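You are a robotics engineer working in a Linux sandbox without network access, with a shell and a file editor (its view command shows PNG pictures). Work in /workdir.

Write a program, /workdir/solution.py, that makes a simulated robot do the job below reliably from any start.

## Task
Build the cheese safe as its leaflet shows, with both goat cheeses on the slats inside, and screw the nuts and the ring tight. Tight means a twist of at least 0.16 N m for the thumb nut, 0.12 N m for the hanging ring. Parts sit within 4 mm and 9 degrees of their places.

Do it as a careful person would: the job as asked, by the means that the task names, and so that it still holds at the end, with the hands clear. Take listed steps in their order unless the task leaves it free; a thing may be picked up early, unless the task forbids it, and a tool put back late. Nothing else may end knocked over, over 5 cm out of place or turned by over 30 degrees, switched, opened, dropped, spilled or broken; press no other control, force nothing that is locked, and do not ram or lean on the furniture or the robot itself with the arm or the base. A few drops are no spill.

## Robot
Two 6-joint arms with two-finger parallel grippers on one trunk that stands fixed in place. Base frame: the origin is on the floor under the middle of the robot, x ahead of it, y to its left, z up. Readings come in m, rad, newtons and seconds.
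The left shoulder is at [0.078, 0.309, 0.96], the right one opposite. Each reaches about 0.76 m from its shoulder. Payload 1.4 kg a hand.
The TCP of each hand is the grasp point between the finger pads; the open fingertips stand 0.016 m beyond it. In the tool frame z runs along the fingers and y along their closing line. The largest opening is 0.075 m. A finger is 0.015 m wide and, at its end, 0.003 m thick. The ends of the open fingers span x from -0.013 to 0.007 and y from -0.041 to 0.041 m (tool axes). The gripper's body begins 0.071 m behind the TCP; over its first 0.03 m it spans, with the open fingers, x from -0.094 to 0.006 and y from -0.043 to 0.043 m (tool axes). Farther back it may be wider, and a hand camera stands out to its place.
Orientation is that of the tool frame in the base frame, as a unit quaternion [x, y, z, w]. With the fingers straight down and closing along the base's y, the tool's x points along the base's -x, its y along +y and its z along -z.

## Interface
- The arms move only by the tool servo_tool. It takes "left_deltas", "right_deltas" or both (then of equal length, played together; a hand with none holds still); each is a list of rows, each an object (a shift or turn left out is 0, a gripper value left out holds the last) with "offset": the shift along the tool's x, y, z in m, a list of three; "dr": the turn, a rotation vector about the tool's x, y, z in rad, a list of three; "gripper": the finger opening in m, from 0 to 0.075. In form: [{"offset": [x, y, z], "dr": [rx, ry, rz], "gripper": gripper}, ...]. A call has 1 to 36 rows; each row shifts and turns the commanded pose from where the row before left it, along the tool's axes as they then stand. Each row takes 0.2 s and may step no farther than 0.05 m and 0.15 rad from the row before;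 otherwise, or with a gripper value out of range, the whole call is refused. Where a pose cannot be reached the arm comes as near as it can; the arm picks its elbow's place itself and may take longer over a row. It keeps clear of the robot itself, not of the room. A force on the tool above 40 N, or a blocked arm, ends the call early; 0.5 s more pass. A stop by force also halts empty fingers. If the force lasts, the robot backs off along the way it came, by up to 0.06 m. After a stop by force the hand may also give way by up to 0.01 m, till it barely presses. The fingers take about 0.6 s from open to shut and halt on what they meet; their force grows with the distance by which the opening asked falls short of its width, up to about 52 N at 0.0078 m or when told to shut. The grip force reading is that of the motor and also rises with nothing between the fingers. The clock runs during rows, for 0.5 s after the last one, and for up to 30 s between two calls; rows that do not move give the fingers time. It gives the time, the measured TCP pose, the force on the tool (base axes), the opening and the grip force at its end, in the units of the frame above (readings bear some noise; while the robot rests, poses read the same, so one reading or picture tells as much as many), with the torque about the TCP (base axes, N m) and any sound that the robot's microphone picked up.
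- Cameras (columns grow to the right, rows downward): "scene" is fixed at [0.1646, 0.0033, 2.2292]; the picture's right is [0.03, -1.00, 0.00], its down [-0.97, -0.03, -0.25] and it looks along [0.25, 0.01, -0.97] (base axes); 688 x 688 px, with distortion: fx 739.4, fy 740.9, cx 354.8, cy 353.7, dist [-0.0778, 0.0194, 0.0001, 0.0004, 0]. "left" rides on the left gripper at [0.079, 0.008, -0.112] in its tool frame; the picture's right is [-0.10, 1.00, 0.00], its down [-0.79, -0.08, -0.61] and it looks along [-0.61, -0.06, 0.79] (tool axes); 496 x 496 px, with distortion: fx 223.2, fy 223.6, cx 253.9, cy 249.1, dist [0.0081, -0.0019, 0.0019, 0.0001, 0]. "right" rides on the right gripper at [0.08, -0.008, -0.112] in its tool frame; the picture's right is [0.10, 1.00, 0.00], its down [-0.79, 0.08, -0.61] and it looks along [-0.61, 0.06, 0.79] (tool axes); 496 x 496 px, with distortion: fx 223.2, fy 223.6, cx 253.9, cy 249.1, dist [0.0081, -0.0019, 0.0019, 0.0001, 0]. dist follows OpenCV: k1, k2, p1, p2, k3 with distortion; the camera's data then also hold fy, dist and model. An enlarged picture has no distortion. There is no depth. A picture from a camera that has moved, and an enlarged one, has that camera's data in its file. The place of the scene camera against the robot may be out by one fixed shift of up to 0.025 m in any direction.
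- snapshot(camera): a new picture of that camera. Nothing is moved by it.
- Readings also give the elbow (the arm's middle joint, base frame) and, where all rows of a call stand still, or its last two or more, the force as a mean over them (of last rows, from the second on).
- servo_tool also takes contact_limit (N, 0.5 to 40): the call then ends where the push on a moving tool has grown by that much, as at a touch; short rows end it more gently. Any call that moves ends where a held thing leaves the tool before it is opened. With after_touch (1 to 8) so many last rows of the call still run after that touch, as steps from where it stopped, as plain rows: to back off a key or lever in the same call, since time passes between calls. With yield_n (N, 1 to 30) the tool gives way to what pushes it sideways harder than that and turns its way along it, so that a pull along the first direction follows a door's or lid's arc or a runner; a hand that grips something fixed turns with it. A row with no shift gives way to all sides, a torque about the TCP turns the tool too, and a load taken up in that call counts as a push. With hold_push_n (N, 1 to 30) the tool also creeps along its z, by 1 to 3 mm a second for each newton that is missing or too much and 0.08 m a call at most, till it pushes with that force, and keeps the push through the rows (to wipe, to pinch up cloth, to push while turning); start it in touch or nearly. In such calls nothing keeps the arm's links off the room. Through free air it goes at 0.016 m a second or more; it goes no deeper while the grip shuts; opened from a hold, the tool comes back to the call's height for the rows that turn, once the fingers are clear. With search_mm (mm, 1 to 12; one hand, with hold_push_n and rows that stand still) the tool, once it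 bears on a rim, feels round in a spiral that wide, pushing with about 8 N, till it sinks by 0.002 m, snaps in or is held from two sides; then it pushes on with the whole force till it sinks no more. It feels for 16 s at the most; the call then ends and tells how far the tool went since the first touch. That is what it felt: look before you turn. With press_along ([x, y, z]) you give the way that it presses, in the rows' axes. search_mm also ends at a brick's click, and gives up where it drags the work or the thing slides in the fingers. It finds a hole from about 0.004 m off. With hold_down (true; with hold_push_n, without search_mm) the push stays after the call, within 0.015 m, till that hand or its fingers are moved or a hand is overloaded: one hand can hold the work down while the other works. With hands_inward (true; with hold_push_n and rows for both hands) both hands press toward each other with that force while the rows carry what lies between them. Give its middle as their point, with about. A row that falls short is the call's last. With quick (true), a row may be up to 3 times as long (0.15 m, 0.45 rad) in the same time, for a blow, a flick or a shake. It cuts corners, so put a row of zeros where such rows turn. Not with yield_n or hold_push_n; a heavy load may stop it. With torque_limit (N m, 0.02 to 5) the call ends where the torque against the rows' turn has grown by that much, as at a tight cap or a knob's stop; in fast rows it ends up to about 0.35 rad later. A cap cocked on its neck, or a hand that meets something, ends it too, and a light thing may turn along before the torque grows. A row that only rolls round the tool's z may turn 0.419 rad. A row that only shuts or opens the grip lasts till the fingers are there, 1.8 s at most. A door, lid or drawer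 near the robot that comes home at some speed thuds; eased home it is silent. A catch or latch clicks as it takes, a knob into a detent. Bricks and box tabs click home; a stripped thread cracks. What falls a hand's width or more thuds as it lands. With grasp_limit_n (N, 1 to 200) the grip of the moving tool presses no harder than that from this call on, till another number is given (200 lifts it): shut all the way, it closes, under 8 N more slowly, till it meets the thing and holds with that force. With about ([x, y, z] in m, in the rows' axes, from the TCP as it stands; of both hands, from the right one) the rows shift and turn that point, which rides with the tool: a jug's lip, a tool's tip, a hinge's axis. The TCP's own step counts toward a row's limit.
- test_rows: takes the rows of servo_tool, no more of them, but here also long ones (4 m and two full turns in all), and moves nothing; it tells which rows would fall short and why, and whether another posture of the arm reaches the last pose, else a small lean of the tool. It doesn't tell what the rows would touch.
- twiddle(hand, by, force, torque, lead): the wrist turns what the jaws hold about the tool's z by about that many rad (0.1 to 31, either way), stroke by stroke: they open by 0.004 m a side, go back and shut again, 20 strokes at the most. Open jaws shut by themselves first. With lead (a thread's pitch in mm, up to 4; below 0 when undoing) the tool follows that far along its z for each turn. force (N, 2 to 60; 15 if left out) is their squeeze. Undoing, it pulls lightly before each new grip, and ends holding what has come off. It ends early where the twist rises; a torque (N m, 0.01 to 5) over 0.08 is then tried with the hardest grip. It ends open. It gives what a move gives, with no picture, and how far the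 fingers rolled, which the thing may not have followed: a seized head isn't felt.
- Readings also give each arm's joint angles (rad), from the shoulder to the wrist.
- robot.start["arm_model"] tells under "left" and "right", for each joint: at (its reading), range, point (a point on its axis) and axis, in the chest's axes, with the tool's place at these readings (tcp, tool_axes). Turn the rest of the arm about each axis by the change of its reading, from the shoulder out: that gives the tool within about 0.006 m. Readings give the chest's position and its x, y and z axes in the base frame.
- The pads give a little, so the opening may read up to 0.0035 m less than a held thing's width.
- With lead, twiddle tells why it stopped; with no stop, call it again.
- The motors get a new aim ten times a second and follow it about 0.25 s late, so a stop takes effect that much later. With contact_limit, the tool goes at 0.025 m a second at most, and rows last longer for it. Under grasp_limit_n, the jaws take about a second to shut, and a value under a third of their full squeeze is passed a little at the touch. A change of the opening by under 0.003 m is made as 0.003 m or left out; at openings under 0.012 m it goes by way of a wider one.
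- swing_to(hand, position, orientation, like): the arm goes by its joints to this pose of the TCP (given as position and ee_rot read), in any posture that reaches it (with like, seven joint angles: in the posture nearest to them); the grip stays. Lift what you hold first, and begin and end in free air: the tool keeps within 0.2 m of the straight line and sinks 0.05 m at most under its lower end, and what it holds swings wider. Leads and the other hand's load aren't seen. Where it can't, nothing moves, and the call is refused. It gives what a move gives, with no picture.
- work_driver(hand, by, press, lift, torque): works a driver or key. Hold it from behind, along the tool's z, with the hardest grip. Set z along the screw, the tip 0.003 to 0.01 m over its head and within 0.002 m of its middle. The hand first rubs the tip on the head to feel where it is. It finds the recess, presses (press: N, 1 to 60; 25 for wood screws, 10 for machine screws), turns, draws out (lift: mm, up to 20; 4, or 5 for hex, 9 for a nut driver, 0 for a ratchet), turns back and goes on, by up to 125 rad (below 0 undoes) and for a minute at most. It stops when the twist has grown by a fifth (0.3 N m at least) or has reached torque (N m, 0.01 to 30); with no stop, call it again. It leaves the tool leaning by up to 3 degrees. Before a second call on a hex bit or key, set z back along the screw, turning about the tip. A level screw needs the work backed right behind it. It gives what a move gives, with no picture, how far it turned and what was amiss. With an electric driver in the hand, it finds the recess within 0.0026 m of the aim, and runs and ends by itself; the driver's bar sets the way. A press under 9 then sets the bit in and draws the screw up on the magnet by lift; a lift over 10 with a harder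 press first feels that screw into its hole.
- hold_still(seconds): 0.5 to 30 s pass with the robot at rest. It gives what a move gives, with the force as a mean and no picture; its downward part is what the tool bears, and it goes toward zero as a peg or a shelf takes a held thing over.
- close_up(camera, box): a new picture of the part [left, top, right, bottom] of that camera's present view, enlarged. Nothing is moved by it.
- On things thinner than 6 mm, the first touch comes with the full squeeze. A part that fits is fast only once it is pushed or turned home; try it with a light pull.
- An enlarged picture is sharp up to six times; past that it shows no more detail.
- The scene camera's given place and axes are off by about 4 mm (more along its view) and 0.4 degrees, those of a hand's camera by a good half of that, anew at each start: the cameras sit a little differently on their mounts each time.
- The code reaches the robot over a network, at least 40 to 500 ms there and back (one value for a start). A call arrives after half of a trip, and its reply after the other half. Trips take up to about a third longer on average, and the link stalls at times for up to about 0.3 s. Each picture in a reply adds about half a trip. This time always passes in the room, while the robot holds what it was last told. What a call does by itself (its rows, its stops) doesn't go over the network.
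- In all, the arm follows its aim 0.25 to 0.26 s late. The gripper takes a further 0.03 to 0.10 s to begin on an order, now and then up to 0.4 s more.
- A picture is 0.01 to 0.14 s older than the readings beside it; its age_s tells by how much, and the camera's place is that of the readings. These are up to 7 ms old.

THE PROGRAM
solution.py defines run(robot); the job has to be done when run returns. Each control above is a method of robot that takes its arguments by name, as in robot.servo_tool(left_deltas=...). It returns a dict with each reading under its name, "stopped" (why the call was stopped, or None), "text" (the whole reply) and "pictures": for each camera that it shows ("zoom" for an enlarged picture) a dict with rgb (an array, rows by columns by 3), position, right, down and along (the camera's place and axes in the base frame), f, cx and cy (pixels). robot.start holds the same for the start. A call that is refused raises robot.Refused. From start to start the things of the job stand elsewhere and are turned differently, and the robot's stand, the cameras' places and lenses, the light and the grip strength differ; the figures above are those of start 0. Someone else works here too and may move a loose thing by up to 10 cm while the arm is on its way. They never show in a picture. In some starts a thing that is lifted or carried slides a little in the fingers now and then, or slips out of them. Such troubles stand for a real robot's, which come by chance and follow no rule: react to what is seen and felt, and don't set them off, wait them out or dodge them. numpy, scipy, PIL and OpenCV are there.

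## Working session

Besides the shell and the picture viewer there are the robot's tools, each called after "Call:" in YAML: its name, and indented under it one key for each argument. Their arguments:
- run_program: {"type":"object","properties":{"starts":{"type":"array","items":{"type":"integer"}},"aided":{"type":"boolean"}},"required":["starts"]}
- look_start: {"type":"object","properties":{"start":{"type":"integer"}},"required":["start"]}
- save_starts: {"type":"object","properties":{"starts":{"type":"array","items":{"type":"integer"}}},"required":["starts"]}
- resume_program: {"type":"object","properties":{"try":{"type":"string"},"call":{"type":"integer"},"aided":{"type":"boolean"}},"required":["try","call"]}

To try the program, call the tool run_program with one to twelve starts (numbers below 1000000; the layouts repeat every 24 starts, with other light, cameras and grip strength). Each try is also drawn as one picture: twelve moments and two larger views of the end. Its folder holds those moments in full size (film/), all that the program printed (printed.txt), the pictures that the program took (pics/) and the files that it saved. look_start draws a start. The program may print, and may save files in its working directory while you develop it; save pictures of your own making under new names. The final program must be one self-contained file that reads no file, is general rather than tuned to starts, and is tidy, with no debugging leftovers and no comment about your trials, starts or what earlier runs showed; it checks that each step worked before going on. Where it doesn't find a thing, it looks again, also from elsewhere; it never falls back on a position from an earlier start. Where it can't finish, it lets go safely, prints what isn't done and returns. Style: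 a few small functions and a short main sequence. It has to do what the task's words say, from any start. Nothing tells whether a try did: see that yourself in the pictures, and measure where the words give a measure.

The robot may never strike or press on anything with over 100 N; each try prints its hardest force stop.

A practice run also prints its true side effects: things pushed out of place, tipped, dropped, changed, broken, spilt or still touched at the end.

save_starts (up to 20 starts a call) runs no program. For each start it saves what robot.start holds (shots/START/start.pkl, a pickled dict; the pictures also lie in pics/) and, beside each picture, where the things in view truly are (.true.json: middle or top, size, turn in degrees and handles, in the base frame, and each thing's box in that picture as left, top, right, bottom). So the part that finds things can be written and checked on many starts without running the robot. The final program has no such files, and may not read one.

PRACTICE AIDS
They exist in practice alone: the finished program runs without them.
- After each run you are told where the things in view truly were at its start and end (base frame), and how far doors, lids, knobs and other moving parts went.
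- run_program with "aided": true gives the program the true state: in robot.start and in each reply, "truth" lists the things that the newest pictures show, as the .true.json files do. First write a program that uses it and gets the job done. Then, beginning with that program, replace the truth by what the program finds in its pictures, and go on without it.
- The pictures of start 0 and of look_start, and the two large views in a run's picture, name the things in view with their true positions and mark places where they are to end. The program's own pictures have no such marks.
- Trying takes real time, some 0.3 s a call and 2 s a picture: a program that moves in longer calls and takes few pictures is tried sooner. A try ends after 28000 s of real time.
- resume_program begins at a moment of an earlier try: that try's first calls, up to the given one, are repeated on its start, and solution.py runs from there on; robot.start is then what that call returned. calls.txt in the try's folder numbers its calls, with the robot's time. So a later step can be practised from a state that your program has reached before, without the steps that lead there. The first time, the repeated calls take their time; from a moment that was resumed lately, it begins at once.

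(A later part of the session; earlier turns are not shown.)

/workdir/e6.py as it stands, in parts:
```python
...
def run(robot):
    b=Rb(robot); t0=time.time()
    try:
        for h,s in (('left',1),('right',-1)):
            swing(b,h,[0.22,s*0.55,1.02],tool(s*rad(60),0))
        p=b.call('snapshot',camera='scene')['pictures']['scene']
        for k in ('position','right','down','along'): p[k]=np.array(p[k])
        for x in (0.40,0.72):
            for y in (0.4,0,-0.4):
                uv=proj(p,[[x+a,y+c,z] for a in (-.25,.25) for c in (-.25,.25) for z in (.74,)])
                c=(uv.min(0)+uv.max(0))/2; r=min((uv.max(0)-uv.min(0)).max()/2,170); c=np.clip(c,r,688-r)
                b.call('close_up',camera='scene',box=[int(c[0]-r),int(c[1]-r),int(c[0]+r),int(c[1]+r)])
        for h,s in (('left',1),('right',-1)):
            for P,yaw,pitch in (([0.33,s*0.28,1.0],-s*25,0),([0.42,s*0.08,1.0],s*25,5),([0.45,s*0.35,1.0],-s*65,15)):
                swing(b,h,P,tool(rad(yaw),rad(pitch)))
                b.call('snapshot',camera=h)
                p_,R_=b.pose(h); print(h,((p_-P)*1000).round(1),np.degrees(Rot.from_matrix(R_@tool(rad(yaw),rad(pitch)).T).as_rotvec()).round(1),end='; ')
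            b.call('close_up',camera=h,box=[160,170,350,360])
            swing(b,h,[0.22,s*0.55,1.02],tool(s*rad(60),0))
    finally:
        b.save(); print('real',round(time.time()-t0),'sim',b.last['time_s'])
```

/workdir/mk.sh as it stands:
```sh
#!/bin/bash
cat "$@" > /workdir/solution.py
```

Call:
run_program:
  starts: [0,1,2,3,4,5,6,7,8,9,10,11]

```text
start 0: the program ran to its end; ended at 21 s after 25 calls; force stops 0; side effects: none; picture: runs/009_start0/film.png
truly, at the start (base frame, m): grooved post middle [0.51, -0.37, 0.79], turned -33.0 degrees; gauze panel middle [0.67, -0.245, 0.793], turned 0.0 degrees; oak slat middle [0.539, 0.501, 0.746], turned 73.0 degrees; grooved post middle [0.504, -0.221, 0.79], turned 21.0 degrees; gauze panel middle [0.67, -0.295, 0.793], turned 0.0 degrees; oak slat middle [0.429, 0.35, 0.746], turned -65.0 degrees; grooved post middle [0.792, -0.421, 0.79], turned -42.0 degrees; gauze panel middle [0.67, -0.345, 0.793], turned 0.0 degrees; oak slat middle [0.46, 0.291, 0.746], turned -92.0 degrees; grooved post middle [0.525, -0.469, 0.79], turned -130.0 degrees; gauze panel middle [0.67, -0.395, 0.793], turned 0.0 degrees; oak slat middle [0.452, 0.261, 0.746], turned -89.0 degrees; small goat cheese middle [0.45, 0.192, 0.757], turned -99.0 degrees; small goat cheese middle [0.459, -0.006, 0.757], turned 61.0 degrees; cheese safe roof middle [0.695, 0.301, 0.758], turned 111.0 degrees; thumb nut middle [0.518, 0.098, 0.747], turned -15.0 degrees
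truly, at the end (base frame, m): grooved post middle [0.51, -0.37, 0.79], turned -33.0 degrees; gauze panel middle [0.67, -0.245, 0.793], turned 0.0 degrees; oak slat middle [0.539, 0.501, 0.746], turned 73.0 degrees; grooved post middle [0.504, -0.221, 0.79], turned 21.0 degrees; gauze panel middle [0.67, -0.295, 0.793], turned 0.0 degrees; oak slat middle [0.429, 0.35, 0.746], turned -65.0 degrees; grooved post middle [0.792, -0.421, 0.79], turned -42.0 degrees; gauze panel middle [0.67, -0.345, 0.793], turned 0.0 degrees; oak slat middle [0.46, 0.291, 0.746], turned -92.0 degrees; grooved post middle [0.525, -0.469, 0.79], turned -130.0 degrees; gauze panel middle [0.67, -0.395, 0.793], turned 0.0 degrees; oak slat middle [0.452, 0.261, 0.746], turned -89.0 degrees; small goat cheese middle [0.45, 0.192, 0.757], turned -99.0 degrees; small goat cheese middle [0.459, -0.006, 0.757], turned 61.0 degrees; cheese safe roof middle [0.695, 0.301, 0.758], turned 111.0 degrees; thumb nut middle [0.518, 0.098, 0.747], turned -15.0 degrees
left [ 0.4 -0.1 -0.5] [-0.1 -0.1  0.2]; refused it found no way there; nothing moved
left [-89.6 199.9  -0.5] [ -0.1   5.  -49.8]; left [0.  0.  0.7] [0.  0.  0.1]; right [ 1.4  0.8 -0.7] [ 0.3  0.2 -0.2]; refused it found no way there; nothing moved
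right [ -88.6 -199.2   -0.7] [ 0.4  5.2 49.8]; right [-0.1  0.4  0.2] [-0.1  0.1  0. ]; real 19 sim 20.7

start 1: the program ran to its end; ended at 14 s after 25 calls; force stops 0; side effects: none; picture: runs/009_start1/film.png
truly, at the start (base frame, m): grooved post middle [0.619, -0.576, 0.79], turned -76.0 degrees; gauze panel middle [0.47, -0.395, 0.793], turned 0.0 degrees; oak slat middle [0.254, 0.173, 0.746], turned -97.0 degrees; grooved post middle [0.308, -0.425, 0.79], turned 13.0 degrees; gauze panel middle [0.47, -0.445, 0.793], turned 0.0 degrees; oak slat middle [0.352, 0.253, 0.746], turned 19.0 degrees; grooved post middle [0.199, -0.325, 0.79], turned -126.0 degrees; gauze panel middle [0.47, -0.495, 0.793], turned 0.0 degrees; oak slat middle [0.224, -0.034, 0.746], turned 174.0 degrees; grooved post middle [0.298, -0.529, 0.79], turned 117.0 degrees; gauze panel middle [0.47, -0.545, 0.793], turned 0.0 degrees; oak slat middle [0.243, -0.193, 0.746], turned 32.0 degrees; small goat cheese middle [0.329, 0.043, 0.757], turned 123.0 degrees; small goat cheese middle [0.312, -0.058, 0.757], turned -89.0 degrees; cheese safe roof middle [0.519, 0.107, 0.758], turned -91.0 degrees; thumb nut middle [0.241, -0.51, 0.747], turned 179.0 degrees
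truly, at the end (base frame, m): grooved post middle [0.619, -0.576, 0.79], turned -76.0 degrees; gauze panel middle [0.47, -0.395, 0.793], turned 0.0 degrees; oak slat middle [0.254, 0.173, 0.746], turned -97.0 degrees; grooved post middle [0.308, -0.425, 0.79], turned 13.0 degrees; gauze panel middle [0.47, -0.445, 0.793], turned 0.0 degrees; oak slat middle [0.352, 0.253, 0.746], turned 19.0 degrees; grooved post middle [0.199, -0.325, 0.79], turned -126.0 degrees; gauze panel middle [0.47, -0.495, 0.793], turned 0.0 degrees; oak slat middle [0.224, -0.034, 0.746], turned 174.0 degrees; grooved post middle [0.298, -0.529, 0.79], turned 117.0 degrees; gauze panel middle [0.47, -0.545, 0.793], turned 0.0 degrees; oak slat middle [0.243, -0.193, 0.746], turned 32.0 degrees; small goat cheese middle [0.329, 0.043, 0.757], turned 123.0 degrees; small goat cheese middle [0.312, -0.058, 0.757], turned -89.0 degrees; cheese safe roof middle [0.519, 0.107, 0.758], turned -91.0 degrees; thumb nut middle [0.241, -0.51, 0.747], turned 179.0 degrees
left [ 0.4 -1.1 -0.6] [-0.6  0.   0. ]; refused it found no way there; nothing moved
left [-89.6 198.9  -0.6] [ -0.6   4.9 -50. ]; left [-0.1  0.6  0.2] [ 0.1 -0.1 -0. ]; right [-0.2  0.6 -0.3] [ 0.   0.  -0.3]; refused it found no way there; nothing moved
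right [ -90.2 -199.4   -0.3] [ 0.   5.2 49.7]; right [ 0.6 -0.9  0.7] [-0.3 -0.2 -0.2]; real 16 sim 13.9

start 2: the program ran to its end; ended at 21 s after 25 calls; force stops 0; side effects: none; picture: runs/009_start2/film.png
truly, at the start (base frame, m): grooved post middle [0.45, -0.285, 0.79], turned 41.0 degrees; gauze panel middle [0.67, -0.195, 0.793], turned 0.0 degrees; oak slat middle [0.447, 0.432, 0.746], turned -121.0 degrees; grooved post middle [0.474, -0.059, 0.79], turned 144.0 degrees; gauze panel middle [0.67, -0.245, 0.793], turned 0.0 degrees; oak slat middle [0.456, 0.32, 0.746], turned 3.0 degrees; grooved post middle [0.4, -0.257, 0.79], turned -8.0 degrees; gauze panel middle [0.67, -0.295, 0.793], turned 0.0 degrees; oak slat middle [0.603, 0.169, 0.746], turned 86.0 degrees; grooved post middle [0.434, -0.352, 0.79], turned -10.0 degrees; gauze panel middle [0.67, -0.345, 0.793], turned 0.0 degrees; oak slat middle [0.424, 0.288, 0.746], turned -1.0 degrees; small goat cheese middle [0.47, 0.175, 0.757], turned -6.0 degrees; small goat cheese middle [0.459, 0.097, 0.757], turned 80.0 degrees; cheese safe roof middle [0.662, 0.32, 0.758], turned -179.0 degrees; thumb nut middle [0.515, -0.161, 0.747], turned 16.0 degrees
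truly, at the end (base frame, m): grooved post middle [0.45, -0.285, 0.79], turned 41.0 degrees; gauze panel middle [0.67, -0.195, 0.793], turned 0.0 degrees; oak slat middle [0.447, 0.432, 0.746], turned -121.0 degrees; grooved post middle [0.474, -0.059, 0.79], turned 144.0 degrees; gauze panel middle [0.67, -0.245, 0.793], turned 0.0 degrees; oak slat middle [0.456, 0.32, 0.746], turned 3.0 degrees; grooved post middle [0.4, -0.257, 0.79], turned -8.0 degrees; gauze panel middle [0.67, -0.295, 0.793], turned 0.0 degrees; oak slat middle [0.603, 0.169, 0.746], turned 86.0 degrees; grooved post middle [0.434, -0.352, 0.79], turned -10.0 degrees; gauze panel middle [0.67, -0.345, 0.793], turned 0.0 degrees; oak slat middle [0.424, 0.288, 0.746], turned -1.0 degrees; small goat cheese middle [0.47, 0.175, 0.757], turned -6.0 degrees; small goat cheese middle [0.459, 0.097, 0.757], turned 80.0 degrees; cheese safe roof middle [0.662, 0.32, 0.758], turned -179.0 degrees; thumb nut middle [0.515, -0.161, 0.747], turned 16.0 degrees
left [ 0.4 -0.9 -0.6] [-0.5 -0.1  0.4]; refused it found no way there; nothing moved
left [-89.6 199.1  -0.6] [ -0.4   4.8 -49.6]; left [0.2 0.4 0.4] [ 0.3  0.1 -0. ]; right [ 0.6  0.9 -0.1] [ 0.3 -0.2 -0.3]; refused it found no way there; nothing moved
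right [ -89.4 -199.1   -0.1] [ 0.2  4.9 49.7]; right [-0.9 -0.2  0.6] [ 0.1  0.1 -0.2]; real 19 sim 21.3

start 3: the program ran to its end; ended at 20 s after 25 calls; force stops 0; side effects: none; picture: runs/009_start3/film.png
truly, at the start (base frame, m): grooved post middle [0.415, -0.413, 0.79], turned 18.0 degrees; gauze panel middle [0.62, -0.295, 0.793], turned 0.0 degrees; oak slat middle [0.55, 0.415, 0.746], turned -46.0 degrees; grooved post middle [0.539, -0.491, 0.79], turned -1.0 degrees; gauze panel middle [0.62, -0.345, 0.793], turned 0.0 degrees; oak slat middle [0.413, 0.24, 0.746], turned -82.0 degrees; grooved post middle [0.532, -0.238, 0.79], turned 173.0 degrees; gauze panel middle [0.62, -0.395, 0.793], turned 0.0 degrees; oak slat middle [0.519, 0.322, 0.746], turned 96.0 degrees; grooved post middle [0.718, -0.227, 0.79], turned -4.0 degrees; gauze panel middle [0.62, -0.445, 0.793], turned 0.0 degrees; oak slat middle [0.559, 0.033, 0.746], turned 98.0 degrees; small goat cheese middle [0.416, 0.149, 0.757], turned -120.0 degrees; small goat cheese middle [0.397, -0.019, 0.757], turned -4.0 degrees; cheese safe roof middle [0.634, 0.177, 0.758], turned -90.0 degrees; thumb nut middle [0.384, 0.314, 0.747], turned -145.0 degrees
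truly, at the end (base frame, m): grooved post middle [0.415, -0.413, 0.79], turned 18.0 degrees; gauze panel middle [0.62, -0.295, 0.793], turned 0.0 degrees; oak slat middle [0.55, 0.415, 0.746], turned -46.0 degrees; grooved post middle [0.539, -0.491, 0.79], turned -1.0 degrees; gauze panel middle [0.62, -0.345, 0.793], turned 0.0 degrees; oak slat middle [0.413, 0.24, 0.746], turned -82.0 degrees; grooved post middle [0.532, -0.238, 0.79], turned 173.0 degrees; gauze panel middle [0.62, -0.395, 0.793], turned 0.0 degrees; oak slat middle [0.519, 0.322, 0.746], turned 96.0 degrees; grooved post middle [0.718, -0.227, 0.79], turned -4.0 degrees; gauze panel middle [0.62, -0.445, 0.793], turned 0.0 degrees; oak slat middle [0.559, 0.033, 0.746], turned 98.0 degrees; small goat cheese middle [0.416, 0.149, 0.757], turned -120.0 degrees; small goat cheese middle [0.397, -0.019, 0.757], turned -4.0 degrees; cheese safe roof middle [0.634, 0.177, 0.758], turned -90.0 degrees; thumb nut middle [0.384, 0.314, 0.747], turned -145.0 degrees
left [ 0.6 -1.   0. ] [-0.4 -0.   0. ]; refused it found no way there; nothing moved
left [-89.4 199.    0. ] [ -0.3   5.  -49.9]; left [0.  0.1 0.4] [ 0.1 -0.1  0.1]; right [0.7 0.9 0.1] [ 0.1 -0.1 -0.4]; refused it found no way there; nothing moved
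right [ -89.3 -199.1    0.1] [ 0.1  5.  49.6]; right [ 0.5 -0.3  0.7] [ 0.  -0.2 -0.4]; real 19 sim 20.2

start 4: the program ran to its end; ended at 18 s after 25 calls; force stops 0; side effects: none; picture: runs/009_start4/film.png
truly, at the start (base frame, m): grooved post middle [0.35, -0.21, 0.79], turned 177.0 degrees; gauze panel middle [0.62, -0.245, 0.793], turned 0.0 degrees; oak slat middle [0.448, 0.459, 0.746], turned 152.0 degrees; grooved post middle [0.501, -0.271, 0.79], turned 92.0 degrees; gauze panel middle [0.62, -0.295, 0.793], turned 0.0 degrees; oak slat middle [0.574, 0.42, 0.746], turned 156.0 degrees; grooved post middle [0.624, -0.528, 0.79], turned -23.0 degrees; gauze panel middle [0.62, -0.345, 0.793], turned 0.0 degrees; oak slat middle [0.345, 0.281, 0.746], turned -175.0 degrees; grooved post middle [0.435, -0.215, 0.79], turned 12.0 degrees; gauze panel middle [0.62, -0.395, 0.793], turned 0.0 degrees; oak slat middle [0.484, 0.288, 0.746], turned 166.0 degrees; small goat cheese middle [0.395, 0.102, 0.757], turned -108.0 degrees; small goat cheese middle [0.4, 0.008, 0.757], turned 104.0 degrees; cheese safe roof middle [0.638, 0.175, 0.758], turned -89.0 degrees; thumb nut middle [0.404, 0.19, 0.747], turned 17.0 degrees
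truly, at the end (base frame, m): grooved post middle [0.35, -0.21, 0.79], turned 177.0 degrees; gauze panel middle [0.62, -0.245, 0.793], turned 0.0 degrees; oak slat middle [0.448, 0.459, 0.746], turned 152.0 degrees; grooved post middle [0.501, -0.271, 0.79], turned 92.0 degrees; gauze panel middle [0.62, -0.295, 0.793], turned 0.0 degrees; oak slat middle [0.574, 0.42, 0.746], turned 156.0 degrees; grooved post middle [0.624, -0.528, 0.79], turned -23.0 degrees; gauze panel middle [0.62, -0.345, 0.793], turned 0.0 degrees; oak slat middle [0.345, 0.281, 0.746], turned -175.0 degrees; grooved post middle [0.435, -0.215, 0.79], turned 12.0 degrees; gauze panel middle [0.62, -0.395, 0.793], turned 0.0 degrees; oak slat middle [0.484, 0.288, 0.746], turned 166.0 degrees; small goat cheese middle [0.395, 0.102, 0.757], turned -108.0 degrees; small goat cheese middle [0.4, 0.008, 0.757], turned 104.0 degrees; cheese safe roof middle [0.638, 0.175, 0.758], turned -89.0 degrees; thumb nut middle [0.404, 0.19, 0.747], turned 17.0 degrees
left [ 0.6 -0.8 -0.5] [-0.2 -0.2  0.5]; refused it found no way there; nothing moved
left [-89.4 199.2  -0.5] [ -0.1   4.9 -49.5]; left [ 0.4  0.7 -0.1] [-0.  -0.1  0.1]; right [ 1.1  0.8 -0.3] [ 0.3 -0.3 -0. ]; refused it found no way there; nothing moved
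right [ -88.9 -199.2   -0.3] [ 0.2  4.8 49.9]; right [0.2 0.1 0.3] [-0.  -0.4 -0.4]; real 18 sim 17.8

start 5: the program ran to its end; ended at 19 s after 25 calls; force stops 0; side effects: none; picture: runs/009_start5/film.png
truly, at the start (base frame, m): grooved post middle [0.44, -0.133, 0.79], turned -106.0 degrees; gauze panel middle [0.67, -0.295, 0.793], turned 0.0 degrees; oak slat middle [0.565, 0.348, 0.746], turned -111.0 degrees; grooved post middle [0.53, -0.439, 0.79], turned 58.0 degrees; gauze panel middle [0.67, -0.345, 0.793], turned 0.0 degrees; oak slat middle [0.391, 0.225, 0.746], turned 8.0 degrees; grooved post middle [0.427, -0.29, 0.79], turned 17.0 degrees; gauze panel middle [0.67, -0.395, 0.793], turned 0.0 degrees; oak slat middle [0.49, 0.182, 0.746], turned 123.0 degrees; grooved post middle [0.452, -0.375, 0.79], turned 32.0 degrees; gauze panel middle [0.67, -0.445, 0.793], turned 0.0 degrees; oak slat middle [0.486, 0.068, 0.746], turned -132.0 degrees; small goat cheese middle [0.454, 0.344, 0.757], turned 75.0 degrees; small goat cheese middle [0.468, -0.025, 0.757], turned 174.0 degrees; cheese safe roof middle [0.694, 0.149, 0.758], turned -163.0 degrees; thumb nut middle [0.387, 0.094, 0.747], turned 69.0 degrees
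truly, at the end (base frame, m): grooved post middle [0.44, -0.133, 0.79], turned -106.0 degrees; gauze panel middle [0.67, -0.295, 0.793], turned 0.0 degrees; oak slat middle [0.565, 0.348, 0.746], turned -111.0 degrees; grooved post middle [0.53, -0.439, 0.79], turned 58.0 degrees; gauze panel middle [0.67, -0.345, 0.793], turned 0.0 degrees; oak slat middle [0.391, 0.225, 0.746], turned 8.0 degrees; grooved post middle [0.427, -0.29, 0.79], turned 17.0 degrees; gauze panel middle [0.67, -0.395, 0.793], turned 0.0 degrees; oak slat middle [0.49, 0.182, 0.746], turned 123.0 degrees; grooved post middle [0.452, -0.375, 0.79], turned 32.0 degrees; gauze panel middle [0.67, -0.445, 0.793], turned 0.0 degrees; oak slat middle [0.486, 0.068, 0.746], turned -132.0 degrees; small goat cheese middle [0.454, 0.344, 0.757], turned 75.0 degrees; small goat cheese middle [0.468, -0.025, 0.757], turned 174.0 degrees; cheese safe roof middle [0.694, 0.149, 0.758], turned -163.0 degrees; thumb nut middle [0.387, 0.094, 0.747], turned 69.0 degrees
left [ 0.7 -0.5 -0.9] [0.  0.  0.3]; refused it found no way there; nothing moved
left [-89.3 199.5  -0.9] [ -0.    5.2 -49.7]; left [-0.2  0.6  0.7] [ 0.1 -0.1 -0. ]; right [ 0.9  0.4 -0.4] [ 0.4 -0.  -0.3]; refused it found no way there; nothing moved
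right [ -89.1 -199.6   -0.4] [ 0.3  5.  49.7]; right [ 0.1 -0.4  0.4] [-0.   0.  -0.3]; real 16 sim 19.2

start 6: the program ran to its end; ended at 22 s after 25 calls; force stops 0; side effects: none; picture: runs/009_start6/film.png
truly, at the start (base frame, m): grooved post middle [0.4, -0.315, 0.79], turned 98.0 degrees; gauze panel middle [0.67, -0.295, 0.793], turned 0.0 degrees; oak slat middle [0.462, 0.31, 0.746], turned -91.0 degrees; grooved post middle [0.421, -0.437, 0.79], turned 169.0 degrees; gauze panel middle [0.67, -0.345, 0.793], turned 0.0 degrees; oak slat middle [0.455, 0.392, 0.746], turned 109.0 degrees; grooved post middle [0.562, -0.263, 0.79], turned 120.0 degrees; gauze panel middle [0.67, -0.395, 0.793], turned 0.0 degrees; oak slat middle [0.448, 0.221, 0.746], turned -91.0 degrees; grooved post middle [0.713, -0.532, 0.79], turned 167.0 degrees; gauze panel middle [0.67, -0.445, 0.793], turned 0.0 degrees; oak slat middle [0.469, 0.176, 0.746], turned -100.0 degrees; small goat cheese middle [0.433, 0.028, 0.757], turned -164.0 degrees; small goat cheese middle [0.45, -0.109, 0.757], turned 73.0 degrees; cheese safe roof middle [0.677, 0.219, 0.758], turned 117.0 degrees; thumb nut middle [0.484, -0.266, 0.747], turned 48.0 degrees
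truly, at the end (base frame, m): grooved post middle [0.4, -0.315, 0.79], turned 98.0 degrees; gauze panel middle [0.67, -0.295, 0.793], turned 0.0 degrees; oak slat middle [0.462, 0.31, 0.746], turned -91.0 degrees; grooved post middle [0.421, -0.437, 0.79], turned 169.0 degrees; gauze panel middle [0.67, -0.345, 0.793], turned 0.0 degrees; oak slat middle [0.455, 0.392, 0.746], turned 109.0 degrees; grooved post middle [0.562, -0.263, 0.79], turned 120.0 degrees; gauze panel middle [0.67, -0.395, 0.793], turned 0.0 degrees; oak slat middle [0.448, 0.221, 0.746], turned -91.0 degrees; grooved post middle [0.713, -0.532, 0.79], turned 167.0 degrees; gauze panel middle [0.67, -0.445, 0.793], turned 0.0 degrees; oak slat middle [0.469, 0.176, 0.746], turned -100.0 degrees; small goat cheese middle [0.433, 0.028, 0.757], turned -164.0 degrees; small goat cheese middle [0.45, -0.109, 0.757], turned 73.0 degrees; cheese safe roof middle [0.677, 0.219, 0.758], turned 117.0 degrees; thumb nut middle [0.484, -0.266, 0.747], turned 48.0 degrees
left [ 0.2 -1.1 -0.4] [-0.1 -0.1  0.2]; refused it found no way there; nothing moved
left [-89.8 198.9  -0.4] [ -0.1   5.  -49.8]; left [ 0.4 -0.2  0.7] [-0.2 -0.1 -0. ]; right [ 0.6  1.  -0.3] [ 0.  -0.1 -0.5]; refused it found no way there; nothing moved
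right [ -89.4 -199.    -0.3] [-0.   5.  49.5]; right [ 1.6 -0.3  0.1] [-0.3 -0.4 -0.3]; real 18 sim 21.3

start 7: the program ran to its end; ended at 18 s after 25 calls; force stops 0; side effects: none; picture: runs/009_start7/film.png
truly, at the start (base frame, m): grooved post middle [0.434, -0.206, 0.79], turned 81.0 degrees; gauze panel middle [0.62, -0.345, 0.793], turned 0.0 degrees; oak slat middle [0.432, 0.048, 0.746], turned 111.0 degrees; grooved post middle [0.4, -0.268, 0.79], turned 101.0 degrees; gauze panel middle [0.62, -0.395, 0.793], turned 0.0 degrees; oak slat middle [0.483, 0.361, 0.746], turned 91.0 degrees; grooved post middle [0.374, -0.521, 0.79], turned -94.0 degrees; gauze panel middle [0.62, -0.445, 0.793], turned 0.0 degrees; oak slat middle [0.561, 0.163, 0.746], turned 19.0 degrees; grooved post middle [0.693, -0.555, 0.79], turned 158.0 degrees; gauze panel middle [0.62, -0.495, 0.793], turned 0.0 degrees; oak slat middle [0.425, 0.173, 0.746], turned -109.0 degrees; small goat cheese middle [0.4, 0.261, 0.757], turned -49.0 degrees; small goat cheese middle [0.41, -0.047, 0.757], turned -177.0 degrees; cheese safe roof middle [0.741, 0.18, 0.758], turned -82.0 degrees; thumb nut middle [0.347, -0.05, 0.747], turned 133.0 degrees
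truly, at the end (base frame, m): grooved post middle [0.434, -0.206, 0.79], turned 81.0 degrees; gauze panel middle [0.62, -0.345, 0.793], turned 0.0 degrees; oak slat middle [0.432, 0.048, 0.746], turned 111.0 degrees; grooved post middle [0.4, -0.268, 0.79], turned 101.0 degrees; gauze panel middle [0.62, -0.395, 0.793], turned 0.0 degrees; oak slat middle [0.483, 0.361, 0.746], turned 91.0 degrees; grooved post middle [0.374, -0.521, 0.79], turned -94.0 degrees; gauze panel middle [0.62, -0.445, 0.793], turned 0.0 degrees; oak slat middle [0.561, 0.163, 0.746], turned 19.0 degrees; grooved post middle [0.693, -0.555, 0.79], turned 158.0 degrees; gauze panel middle [0.62, -0.495, 0.793], turned 0.0 degrees; oak slat middle [0.425, 0.173, 0.746], turned -109.0 degrees; small goat cheese middle [0.4, 0.261, 0.757], turned -49.0 degrees; small goat cheese middle [0.41, -0.047, 0.757], turned -177.0 degrees; cheese safe roof middle [0.741, 0.18, 0.758], turned -82.0 degrees; thumb nut middle [0.347, -0.05, 0.747], turned 133.0 degrees
left [ 1.1 -1.5 -0.3] [-0.3  0.1  0.2]; refused it found no way there; nothing moved
left [-88.9 198.5  -0.3] [ -0.4   5.1 -49.8]; left [0.1 0.7 0.6] [ 0.1 -0.2  0.2]; right [ 1.2  0.8 -0.5] [ 0.4 -0.  -0.2]; refused it found no way there; nothing moved
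right [ -88.8 -199.2   -0.5] [ 0.3  5.  49.8]; right [ 0.  -0.6  0.4] [-0.3  0.1 -0.1]; real 18 sim 17.4

start 8: the program ran to its end; ended at 12 s after 25 calls; force stops 0; side effects: none; picture: runs/009_start8/film.png
truly, at the start (base frame, m): grooved post middle [0.624, -0.188, 0.79], turned 175.0 degrees; gauze panel middle [0.62, -0.245, 0.793], turned 0.0 degrees; oak slat middle [0.357, 0.279, 0.746], turned 11.0 degrees; grooved post middle [0.5, -0.492, 0.79], turned 69.0 degrees; gauze panel middle [0.62, -0.295, 0.793], turned 0.0 degrees; oak slat middle [0.439, 0.467, 0.746], turned 97.0 degrees; grooved post middle [0.398, -0.162, 0.79], turned -144.0 degrees; gauze panel middle [0.62, -0.345, 0.793], turned 0.0 degrees; oak slat middle [0.502, 0.333, 0.746], turned -84.0 degrees; grooved post middle [0.387, -0.232, 0.79], turned 153.0 degrees; gauze panel middle [0.62, -0.395, 0.793], turned 0.0 degrees; oak slat middle [0.461, 0.392, 0.746], turned -111.0 degrees; small goat cheese middle [0.432, 0.229, 0.757], turned -156.0 degrees; small goat cheese middle [0.405, 0.028, 0.757], turned -111.0 degrees; cheese safe roof middle [0.592, 0.2, 0.758], turned -85.0 degrees; thumb nut middle [0.351, 0.184, 0.747], turned 164.0 degrees
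truly, at the end (base frame, m): grooved post middle [0.624, -0.188, 0.79], turned 175.0 degrees; gauze panel middle [0.62, -0.245, 0.793], turned 0.0 degrees; oak slat middle [0.357, 0.279, 0.746], turned 11.0 degrees; grooved post middle [0.5, -0.492, 0.79], turned 69.0 degrees; gauze panel middle [0.62, -0.295, 0.793], turned 0.0 degrees; oak slat middle [0.439, 0.467, 0.746], turned 97.0 degrees; grooved post middle [0.398, -0.162, 0.79], turned -144.0 degrees; gauze panel middle [0.62, -0.345, 0.793], turned 0.0 degrees; oak slat middle [0.502, 0.333, 0.746], turned -84.0 degrees; grooved post middle [0.387, -0.232, 0.79], turned 153.0 degrees; gauze panel middle [0.62, -0.395, 0.793], turned 0.0 degrees; oak slat middle [0.461, 0.392, 0.746], turned -111.0 degrees; small goat cheese middle [0.432, 0.229, 0.757], turned -156.0 degrees; small goat cheese middle [0.405, 0.028, 0.757], turned -111.0 degrees; cheese safe roof middle [0.592, 0.2, 0.758], turned -85.0 degrees; thumb nut middle [0.351, 0.184, 0.747], turned 164.0 degrees
left [ 1.  -0.6 -0.4] [-0.2 -0.1  0. ]; refused it found no way there; nothing moved
left [-89.  199.4  -0.4] [ -0.2   5.  -49.9]; left [-0.1  1.   0.2] [ 0.3 -0.2 -0. ]; right [ 0.8  0.2 -0.5] [ 0.1 -0.3  0.1]; refused it found no way there; nothing moved
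right [ -89.2 -199.8   -0.5] [-0.1  4.8 50. ]; right [-1.3 -0.8  0. ] [-0.2  0.1 -0.2]; real 16 sim 12.0

start 9: the program ran to its end; ended at 13 s after 25 calls; force stops 0; side effects: none; picture: runs/009_start9/film.png
truly, at the start (base frame, m): grooved post middle [0.5, -0.369, 0.79], turned 24.0 degrees; gauze panel middle [0.62, -0.295, 0.793], turned 0.0 degrees; oak slat middle [0.515, 0.329, 0.746], turned -82.0 degrees; grooved post middle [0.454, -0.436, 0.79], turned 146.0 degrees; gauze panel middle [0.62, -0.345, 0.793], turned 0.0 degrees; oak slat middle [0.451, 0.24, 0.746], turned -101.0 degrees; grooved post middle [0.494, 0.035, 0.79], turned 174.0 degrees; gauze panel middle [0.62, -0.395, 0.793], turned 0.0 degrees; oak slat middle [0.419, 0.395, 0.746], turned -114.0 degrees; grooved post middle [0.501, -0.523, 0.79], turned -98.0 degrees; gauze panel middle [0.62, -0.445, 0.793], turned 0.0 degrees; oak slat middle [0.445, 0.195, 0.746], turned -91.0 degrees; small goat cheese middle [0.486, 0.12, 0.757], turned 158.0 degrees; small goat cheese middle [0.527, -0.246, 0.757], turned 179.0 degrees; cheese safe roof middle [0.651, 0.176, 0.758], turned 176.0 degrees; thumb nut middle [0.368, -0.229, 0.747], turned -116.0 degrees
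truly, at the end (base frame, m): grooved post middle [0.5, -0.369, 0.79], turned 24.0 degrees; gauze panel middle [0.62, -0.295, 0.793], turned 0.0 degrees; oak slat middle [0.515, 0.329, 0.746], turned -82.0 degrees; grooved post middle [0.454, -0.436, 0.79], turned 146.0 degrees; gauze panel middle [0.62, -0.345, 0.793], turned 0.0 degrees; oak slat middle [0.451, 0.24, 0.746], turned -101.0 degrees; grooved post middle [0.494, 0.035, 0.79], turned 174.0 degrees; gauze panel middle [0.62, -0.395, 0.793], turned 0.0 degrees; oak slat middle [0.419, 0.395, 0.746], turned -114.0 degrees; grooved post middle [0.501, -0.523, 0.79], turned -98.0 degrees; gauze panel middle [0.62, -0.445, 0.793], turned 0.0 degrees; oak slat middle [0.445, 0.195, 0.746], turned -91.0 degrees; small goat cheese middle [0.486, 0.12, 0.757], turned 158.0 degrees; small goat cheese middle [0.527, -0.246, 0.757], turned 179.0 degrees; cheese safe roof middle [0.651, 0.176, 0.758], turned 176.0 degrees; thumb nut middle [0.368, -0.229, 0.747], turned -116.0 degrees
left [ 0.4 -1.1 -0.7] [-0.5 -0.   0.5]; refused it found no way there; nothing moved
left [-89.6 198.9  -0.7] [ -0.5   4.9 -49.5]; left [ 1.  -0.3  0.9] [ 0.4 -0.4  0.2]; right [ 0.4  0.6 -0.6] [ 0.2 -0.1 -0. ]; refused it found no way there; nothing moved
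right [ -89.6 -199.4   -0.6] [ 0.2  5.  49.9]; right [ 0.  -1.2  0.4] [-0.3 -0.  -0.1]; real 15 sim 12.5

start 10: the program ran to its end; ended at 16 s after 25 calls; force stops 0; side effects: none; picture: runs/009_start10/film.png
truly, at the start (base frame, m): grooved post middle [0.429, -0.253, 0.79], turned 71.0 degrees; gauze panel middle [0.62, -0.295, 0.793], turned 0.0 degrees; oak slat middle [0.425, 0.367, 0.746], turned 117.0 degrees; grooved post middle [0.388, -0.154, 0.79], turned 91.0 degrees; gauze panel middle [0.62, -0.345, 0.793], turned 0.0 degrees; oak slat middle [0.634, 0.326, 0.746], turned -122.0 degrees; grooved post middle [0.57, -0.261, 0.79], turned 22.0 degrees; gauze panel middle [0.62, -0.395, 0.793], turned 0.0 degrees; oak slat middle [0.423, 0.297, 0.746], turned -84.0 degrees; grooved post middle [0.456, -0.454, 0.79], turned 137.0 degrees; gauze panel middle [0.62, -0.445, 0.793], turned 0.0 degrees; oak slat middle [0.421, 0.219, 0.746], turned -80.0 degrees; small goat cheese middle [0.415, 0.118, 0.757], turned -66.0 degrees; small goat cheese middle [0.428, 0.017, 0.757], turned -92.0 degrees; cheese safe roof middle [0.605, 0.131, 0.758], turned -95.0 degrees; thumb nut middle [0.434, -0.093, 0.747], turned -77.0 degrees
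truly, at the end (base frame, m): grooved post middle [0.429, -0.253, 0.79], turned 71.0 degrees; gauze panel middle [0.62, -0.295, 0.793], turned 0.0 degrees; oak slat middle [0.425, 0.367, 0.746], turned 117.0 degrees; grooved post middle [0.388, -0.154, 0.79], turned 91.0 degrees; gauze panel middle [0.62, -0.345, 0.793], turned 0.0 degrees; oak slat middle [0.634, 0.326, 0.746], turned -122.0 degrees; grooved post middle [0.57, -0.261, 0.79], turned 22.0 degrees; gauze panel middle [0.62, -0.395, 0.793], turned 0.0 degrees; oak slat middle [0.423, 0.297, 0.746], turned -84.0 degrees; grooved post middle [0.456, -0.454, 0.79], turned 137.0 degrees; gauze panel middle [0.62, -0.445, 0.793], turned 0.0 degrees; oak slat middle [0.421, 0.219, 0.746], turned -80.0 degrees; small goat cheese middle [0.415, 0.118, 0.757], turned -66.0 degrees; small goat cheese middle [0.428, 0.017, 0.757], turned -92.0 degrees; cheese safe roof middle [0.605, 0.131, 0.758], turned -95.0 degrees; thumb nut middle [0.434, -0.093, 0.747], turned -77.0 degrees
left [ 0.8 -0.4 -0.1] [-0.2 -0.3  0. ]; refused it found no way there; nothing moved
left [-89.2 199.6  -0.1] [ -0.    4.8 -49.9]; left [ 0.1 -0.4  0. ] [-0.  -0.1 -0. ]; right [ 0.1  0.7 -0.2] [ 0.4  0.1 -0. ]; refused it found no way there; nothing moved
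right [ -89.9 -199.3   -0.2] [ 0.5  5.1 49.9]; right [ 0.1 -0.6  0.2] [-0.3 -0.1 -0.4]; real 16 sim 16.4

start 11: the program ran to its end; ended at 13 s after 25 calls; force stops 0; side effects: none; picture: runs/009_start11/film.png
truly, at the start (base frame, m): grooved post middle [0.473, -0.191, 0.79], turned -99.0 degrees; gauze panel middle [0.62, -0.195, 0.793], turned 0.0 degrees; oak slat middle [0.41, 0.479, 0.746], turned -5.0 degrees; grooved post middle [0.707, -0.15, 0.79], turned 76.0 degrees; gauze panel middle [0.62, -0.245, 0.793], turned 0.0 degrees; oak slat middle [0.512, 0.41, 0.746], turned -82.0 degrees; grooved post middle [0.514, -0.397, 0.79], turned -97.0 degrees; gauze panel middle [0.62, -0.295, 0.793], turned 0.0 degrees; oak slat middle [0.454, 0.351, 0.746], turned -100.0 degrees; grooved post middle [0.781, -0.337, 0.79], turned -167.0 degrees; gauze panel middle [0.62, -0.345, 0.793], turned 0.0 degrees; oak slat middle [0.446, 0.293, 0.746], turned -99.0 degrees; small goat cheese middle [0.403, 0.218, 0.757], turned -33.0 degrees; small goat cheese middle [0.388, 0.096, 0.757], turned -78.0 degrees; cheese safe roof middle [0.656, 0.246, 0.758], turned -91.0 degrees; thumb nut middle [0.53, -0.155, 0.747], turned -38.0 degrees
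truly, at the end (base frame, m): grooved post middle [0.473, -0.191, 0.79], turned -99.0 degrees; gauze panel middle [0.62, -0.195, 0.793], turned 0.0 degrees; oak slat middle [0.41, 0.479, 0.746], turned -5.0 degrees; grooved post middle [0.707, -0.15, 0.79], turned 76.0 degrees; gauze panel middle [0.62, -0.245, 0.793], turned 0.0 degrees; oak slat middle [0.512, 0.41, 0.746], turned -82.0 degrees; grooved post middle [0.514, -0.397, 0.79], turned -97.0 degrees; gauze panel middle [0.62, -0.295, 0.793], turned 0.0 degrees; oak slat middle [0.454, 0.351, 0.746], turned -100.0 degrees; grooved post middle [0.781, -0.337, 0.79], turned -167.0 degrees; gauze panel middle [0.62, -0.345, 0.793], turned 0.0 degrees; oak slat middle [0.446, 0.293, 0.746], turned -99.0 degrees; small goat cheese middle [0.403, 0.218, 0.757], turned -33.0 degrees; small goat cheese middle [0.388, 0.096, 0.757], turned -78.0 degrees; cheese safe roof middle [0.656, 0.246, 0.758], turned -91.0 degrees; thumb nut middle [0.53, -0.155, 0.747], turned -38.0 degrees
left [-0.2 -0.7 -0.5] [-0.4 -0.1  0. ]; refused it found no way there; nothing moved
left [-90.2 199.3  -0.5] [ -0.3   4.9 -49.9]; left [0.8 0.5 0.4] [ 0.2 -0.3  0.2]; right [1.1 0.9 0. ] [ 0.2  0.  -0. ]; refused it found no way there; nothing moved
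right [ -88.9 -199.1    0. ] [ 0.2  5.1 49.9]; right [ 1.3 -1.2  0.6] [-0.  -0.4 -0.2]; real 15 sim 12.9
```

```bash
cd /workdir
sed -i 's/\[0.42,s\*0.08,1.0\],s\*25,5/[0.40,s*0.15,0.98],s*20,15/; /p_,R_=b.pose/d' e6.py; ./mk.sh kin.py explib.py e6.py
```

```text
(no output)
```

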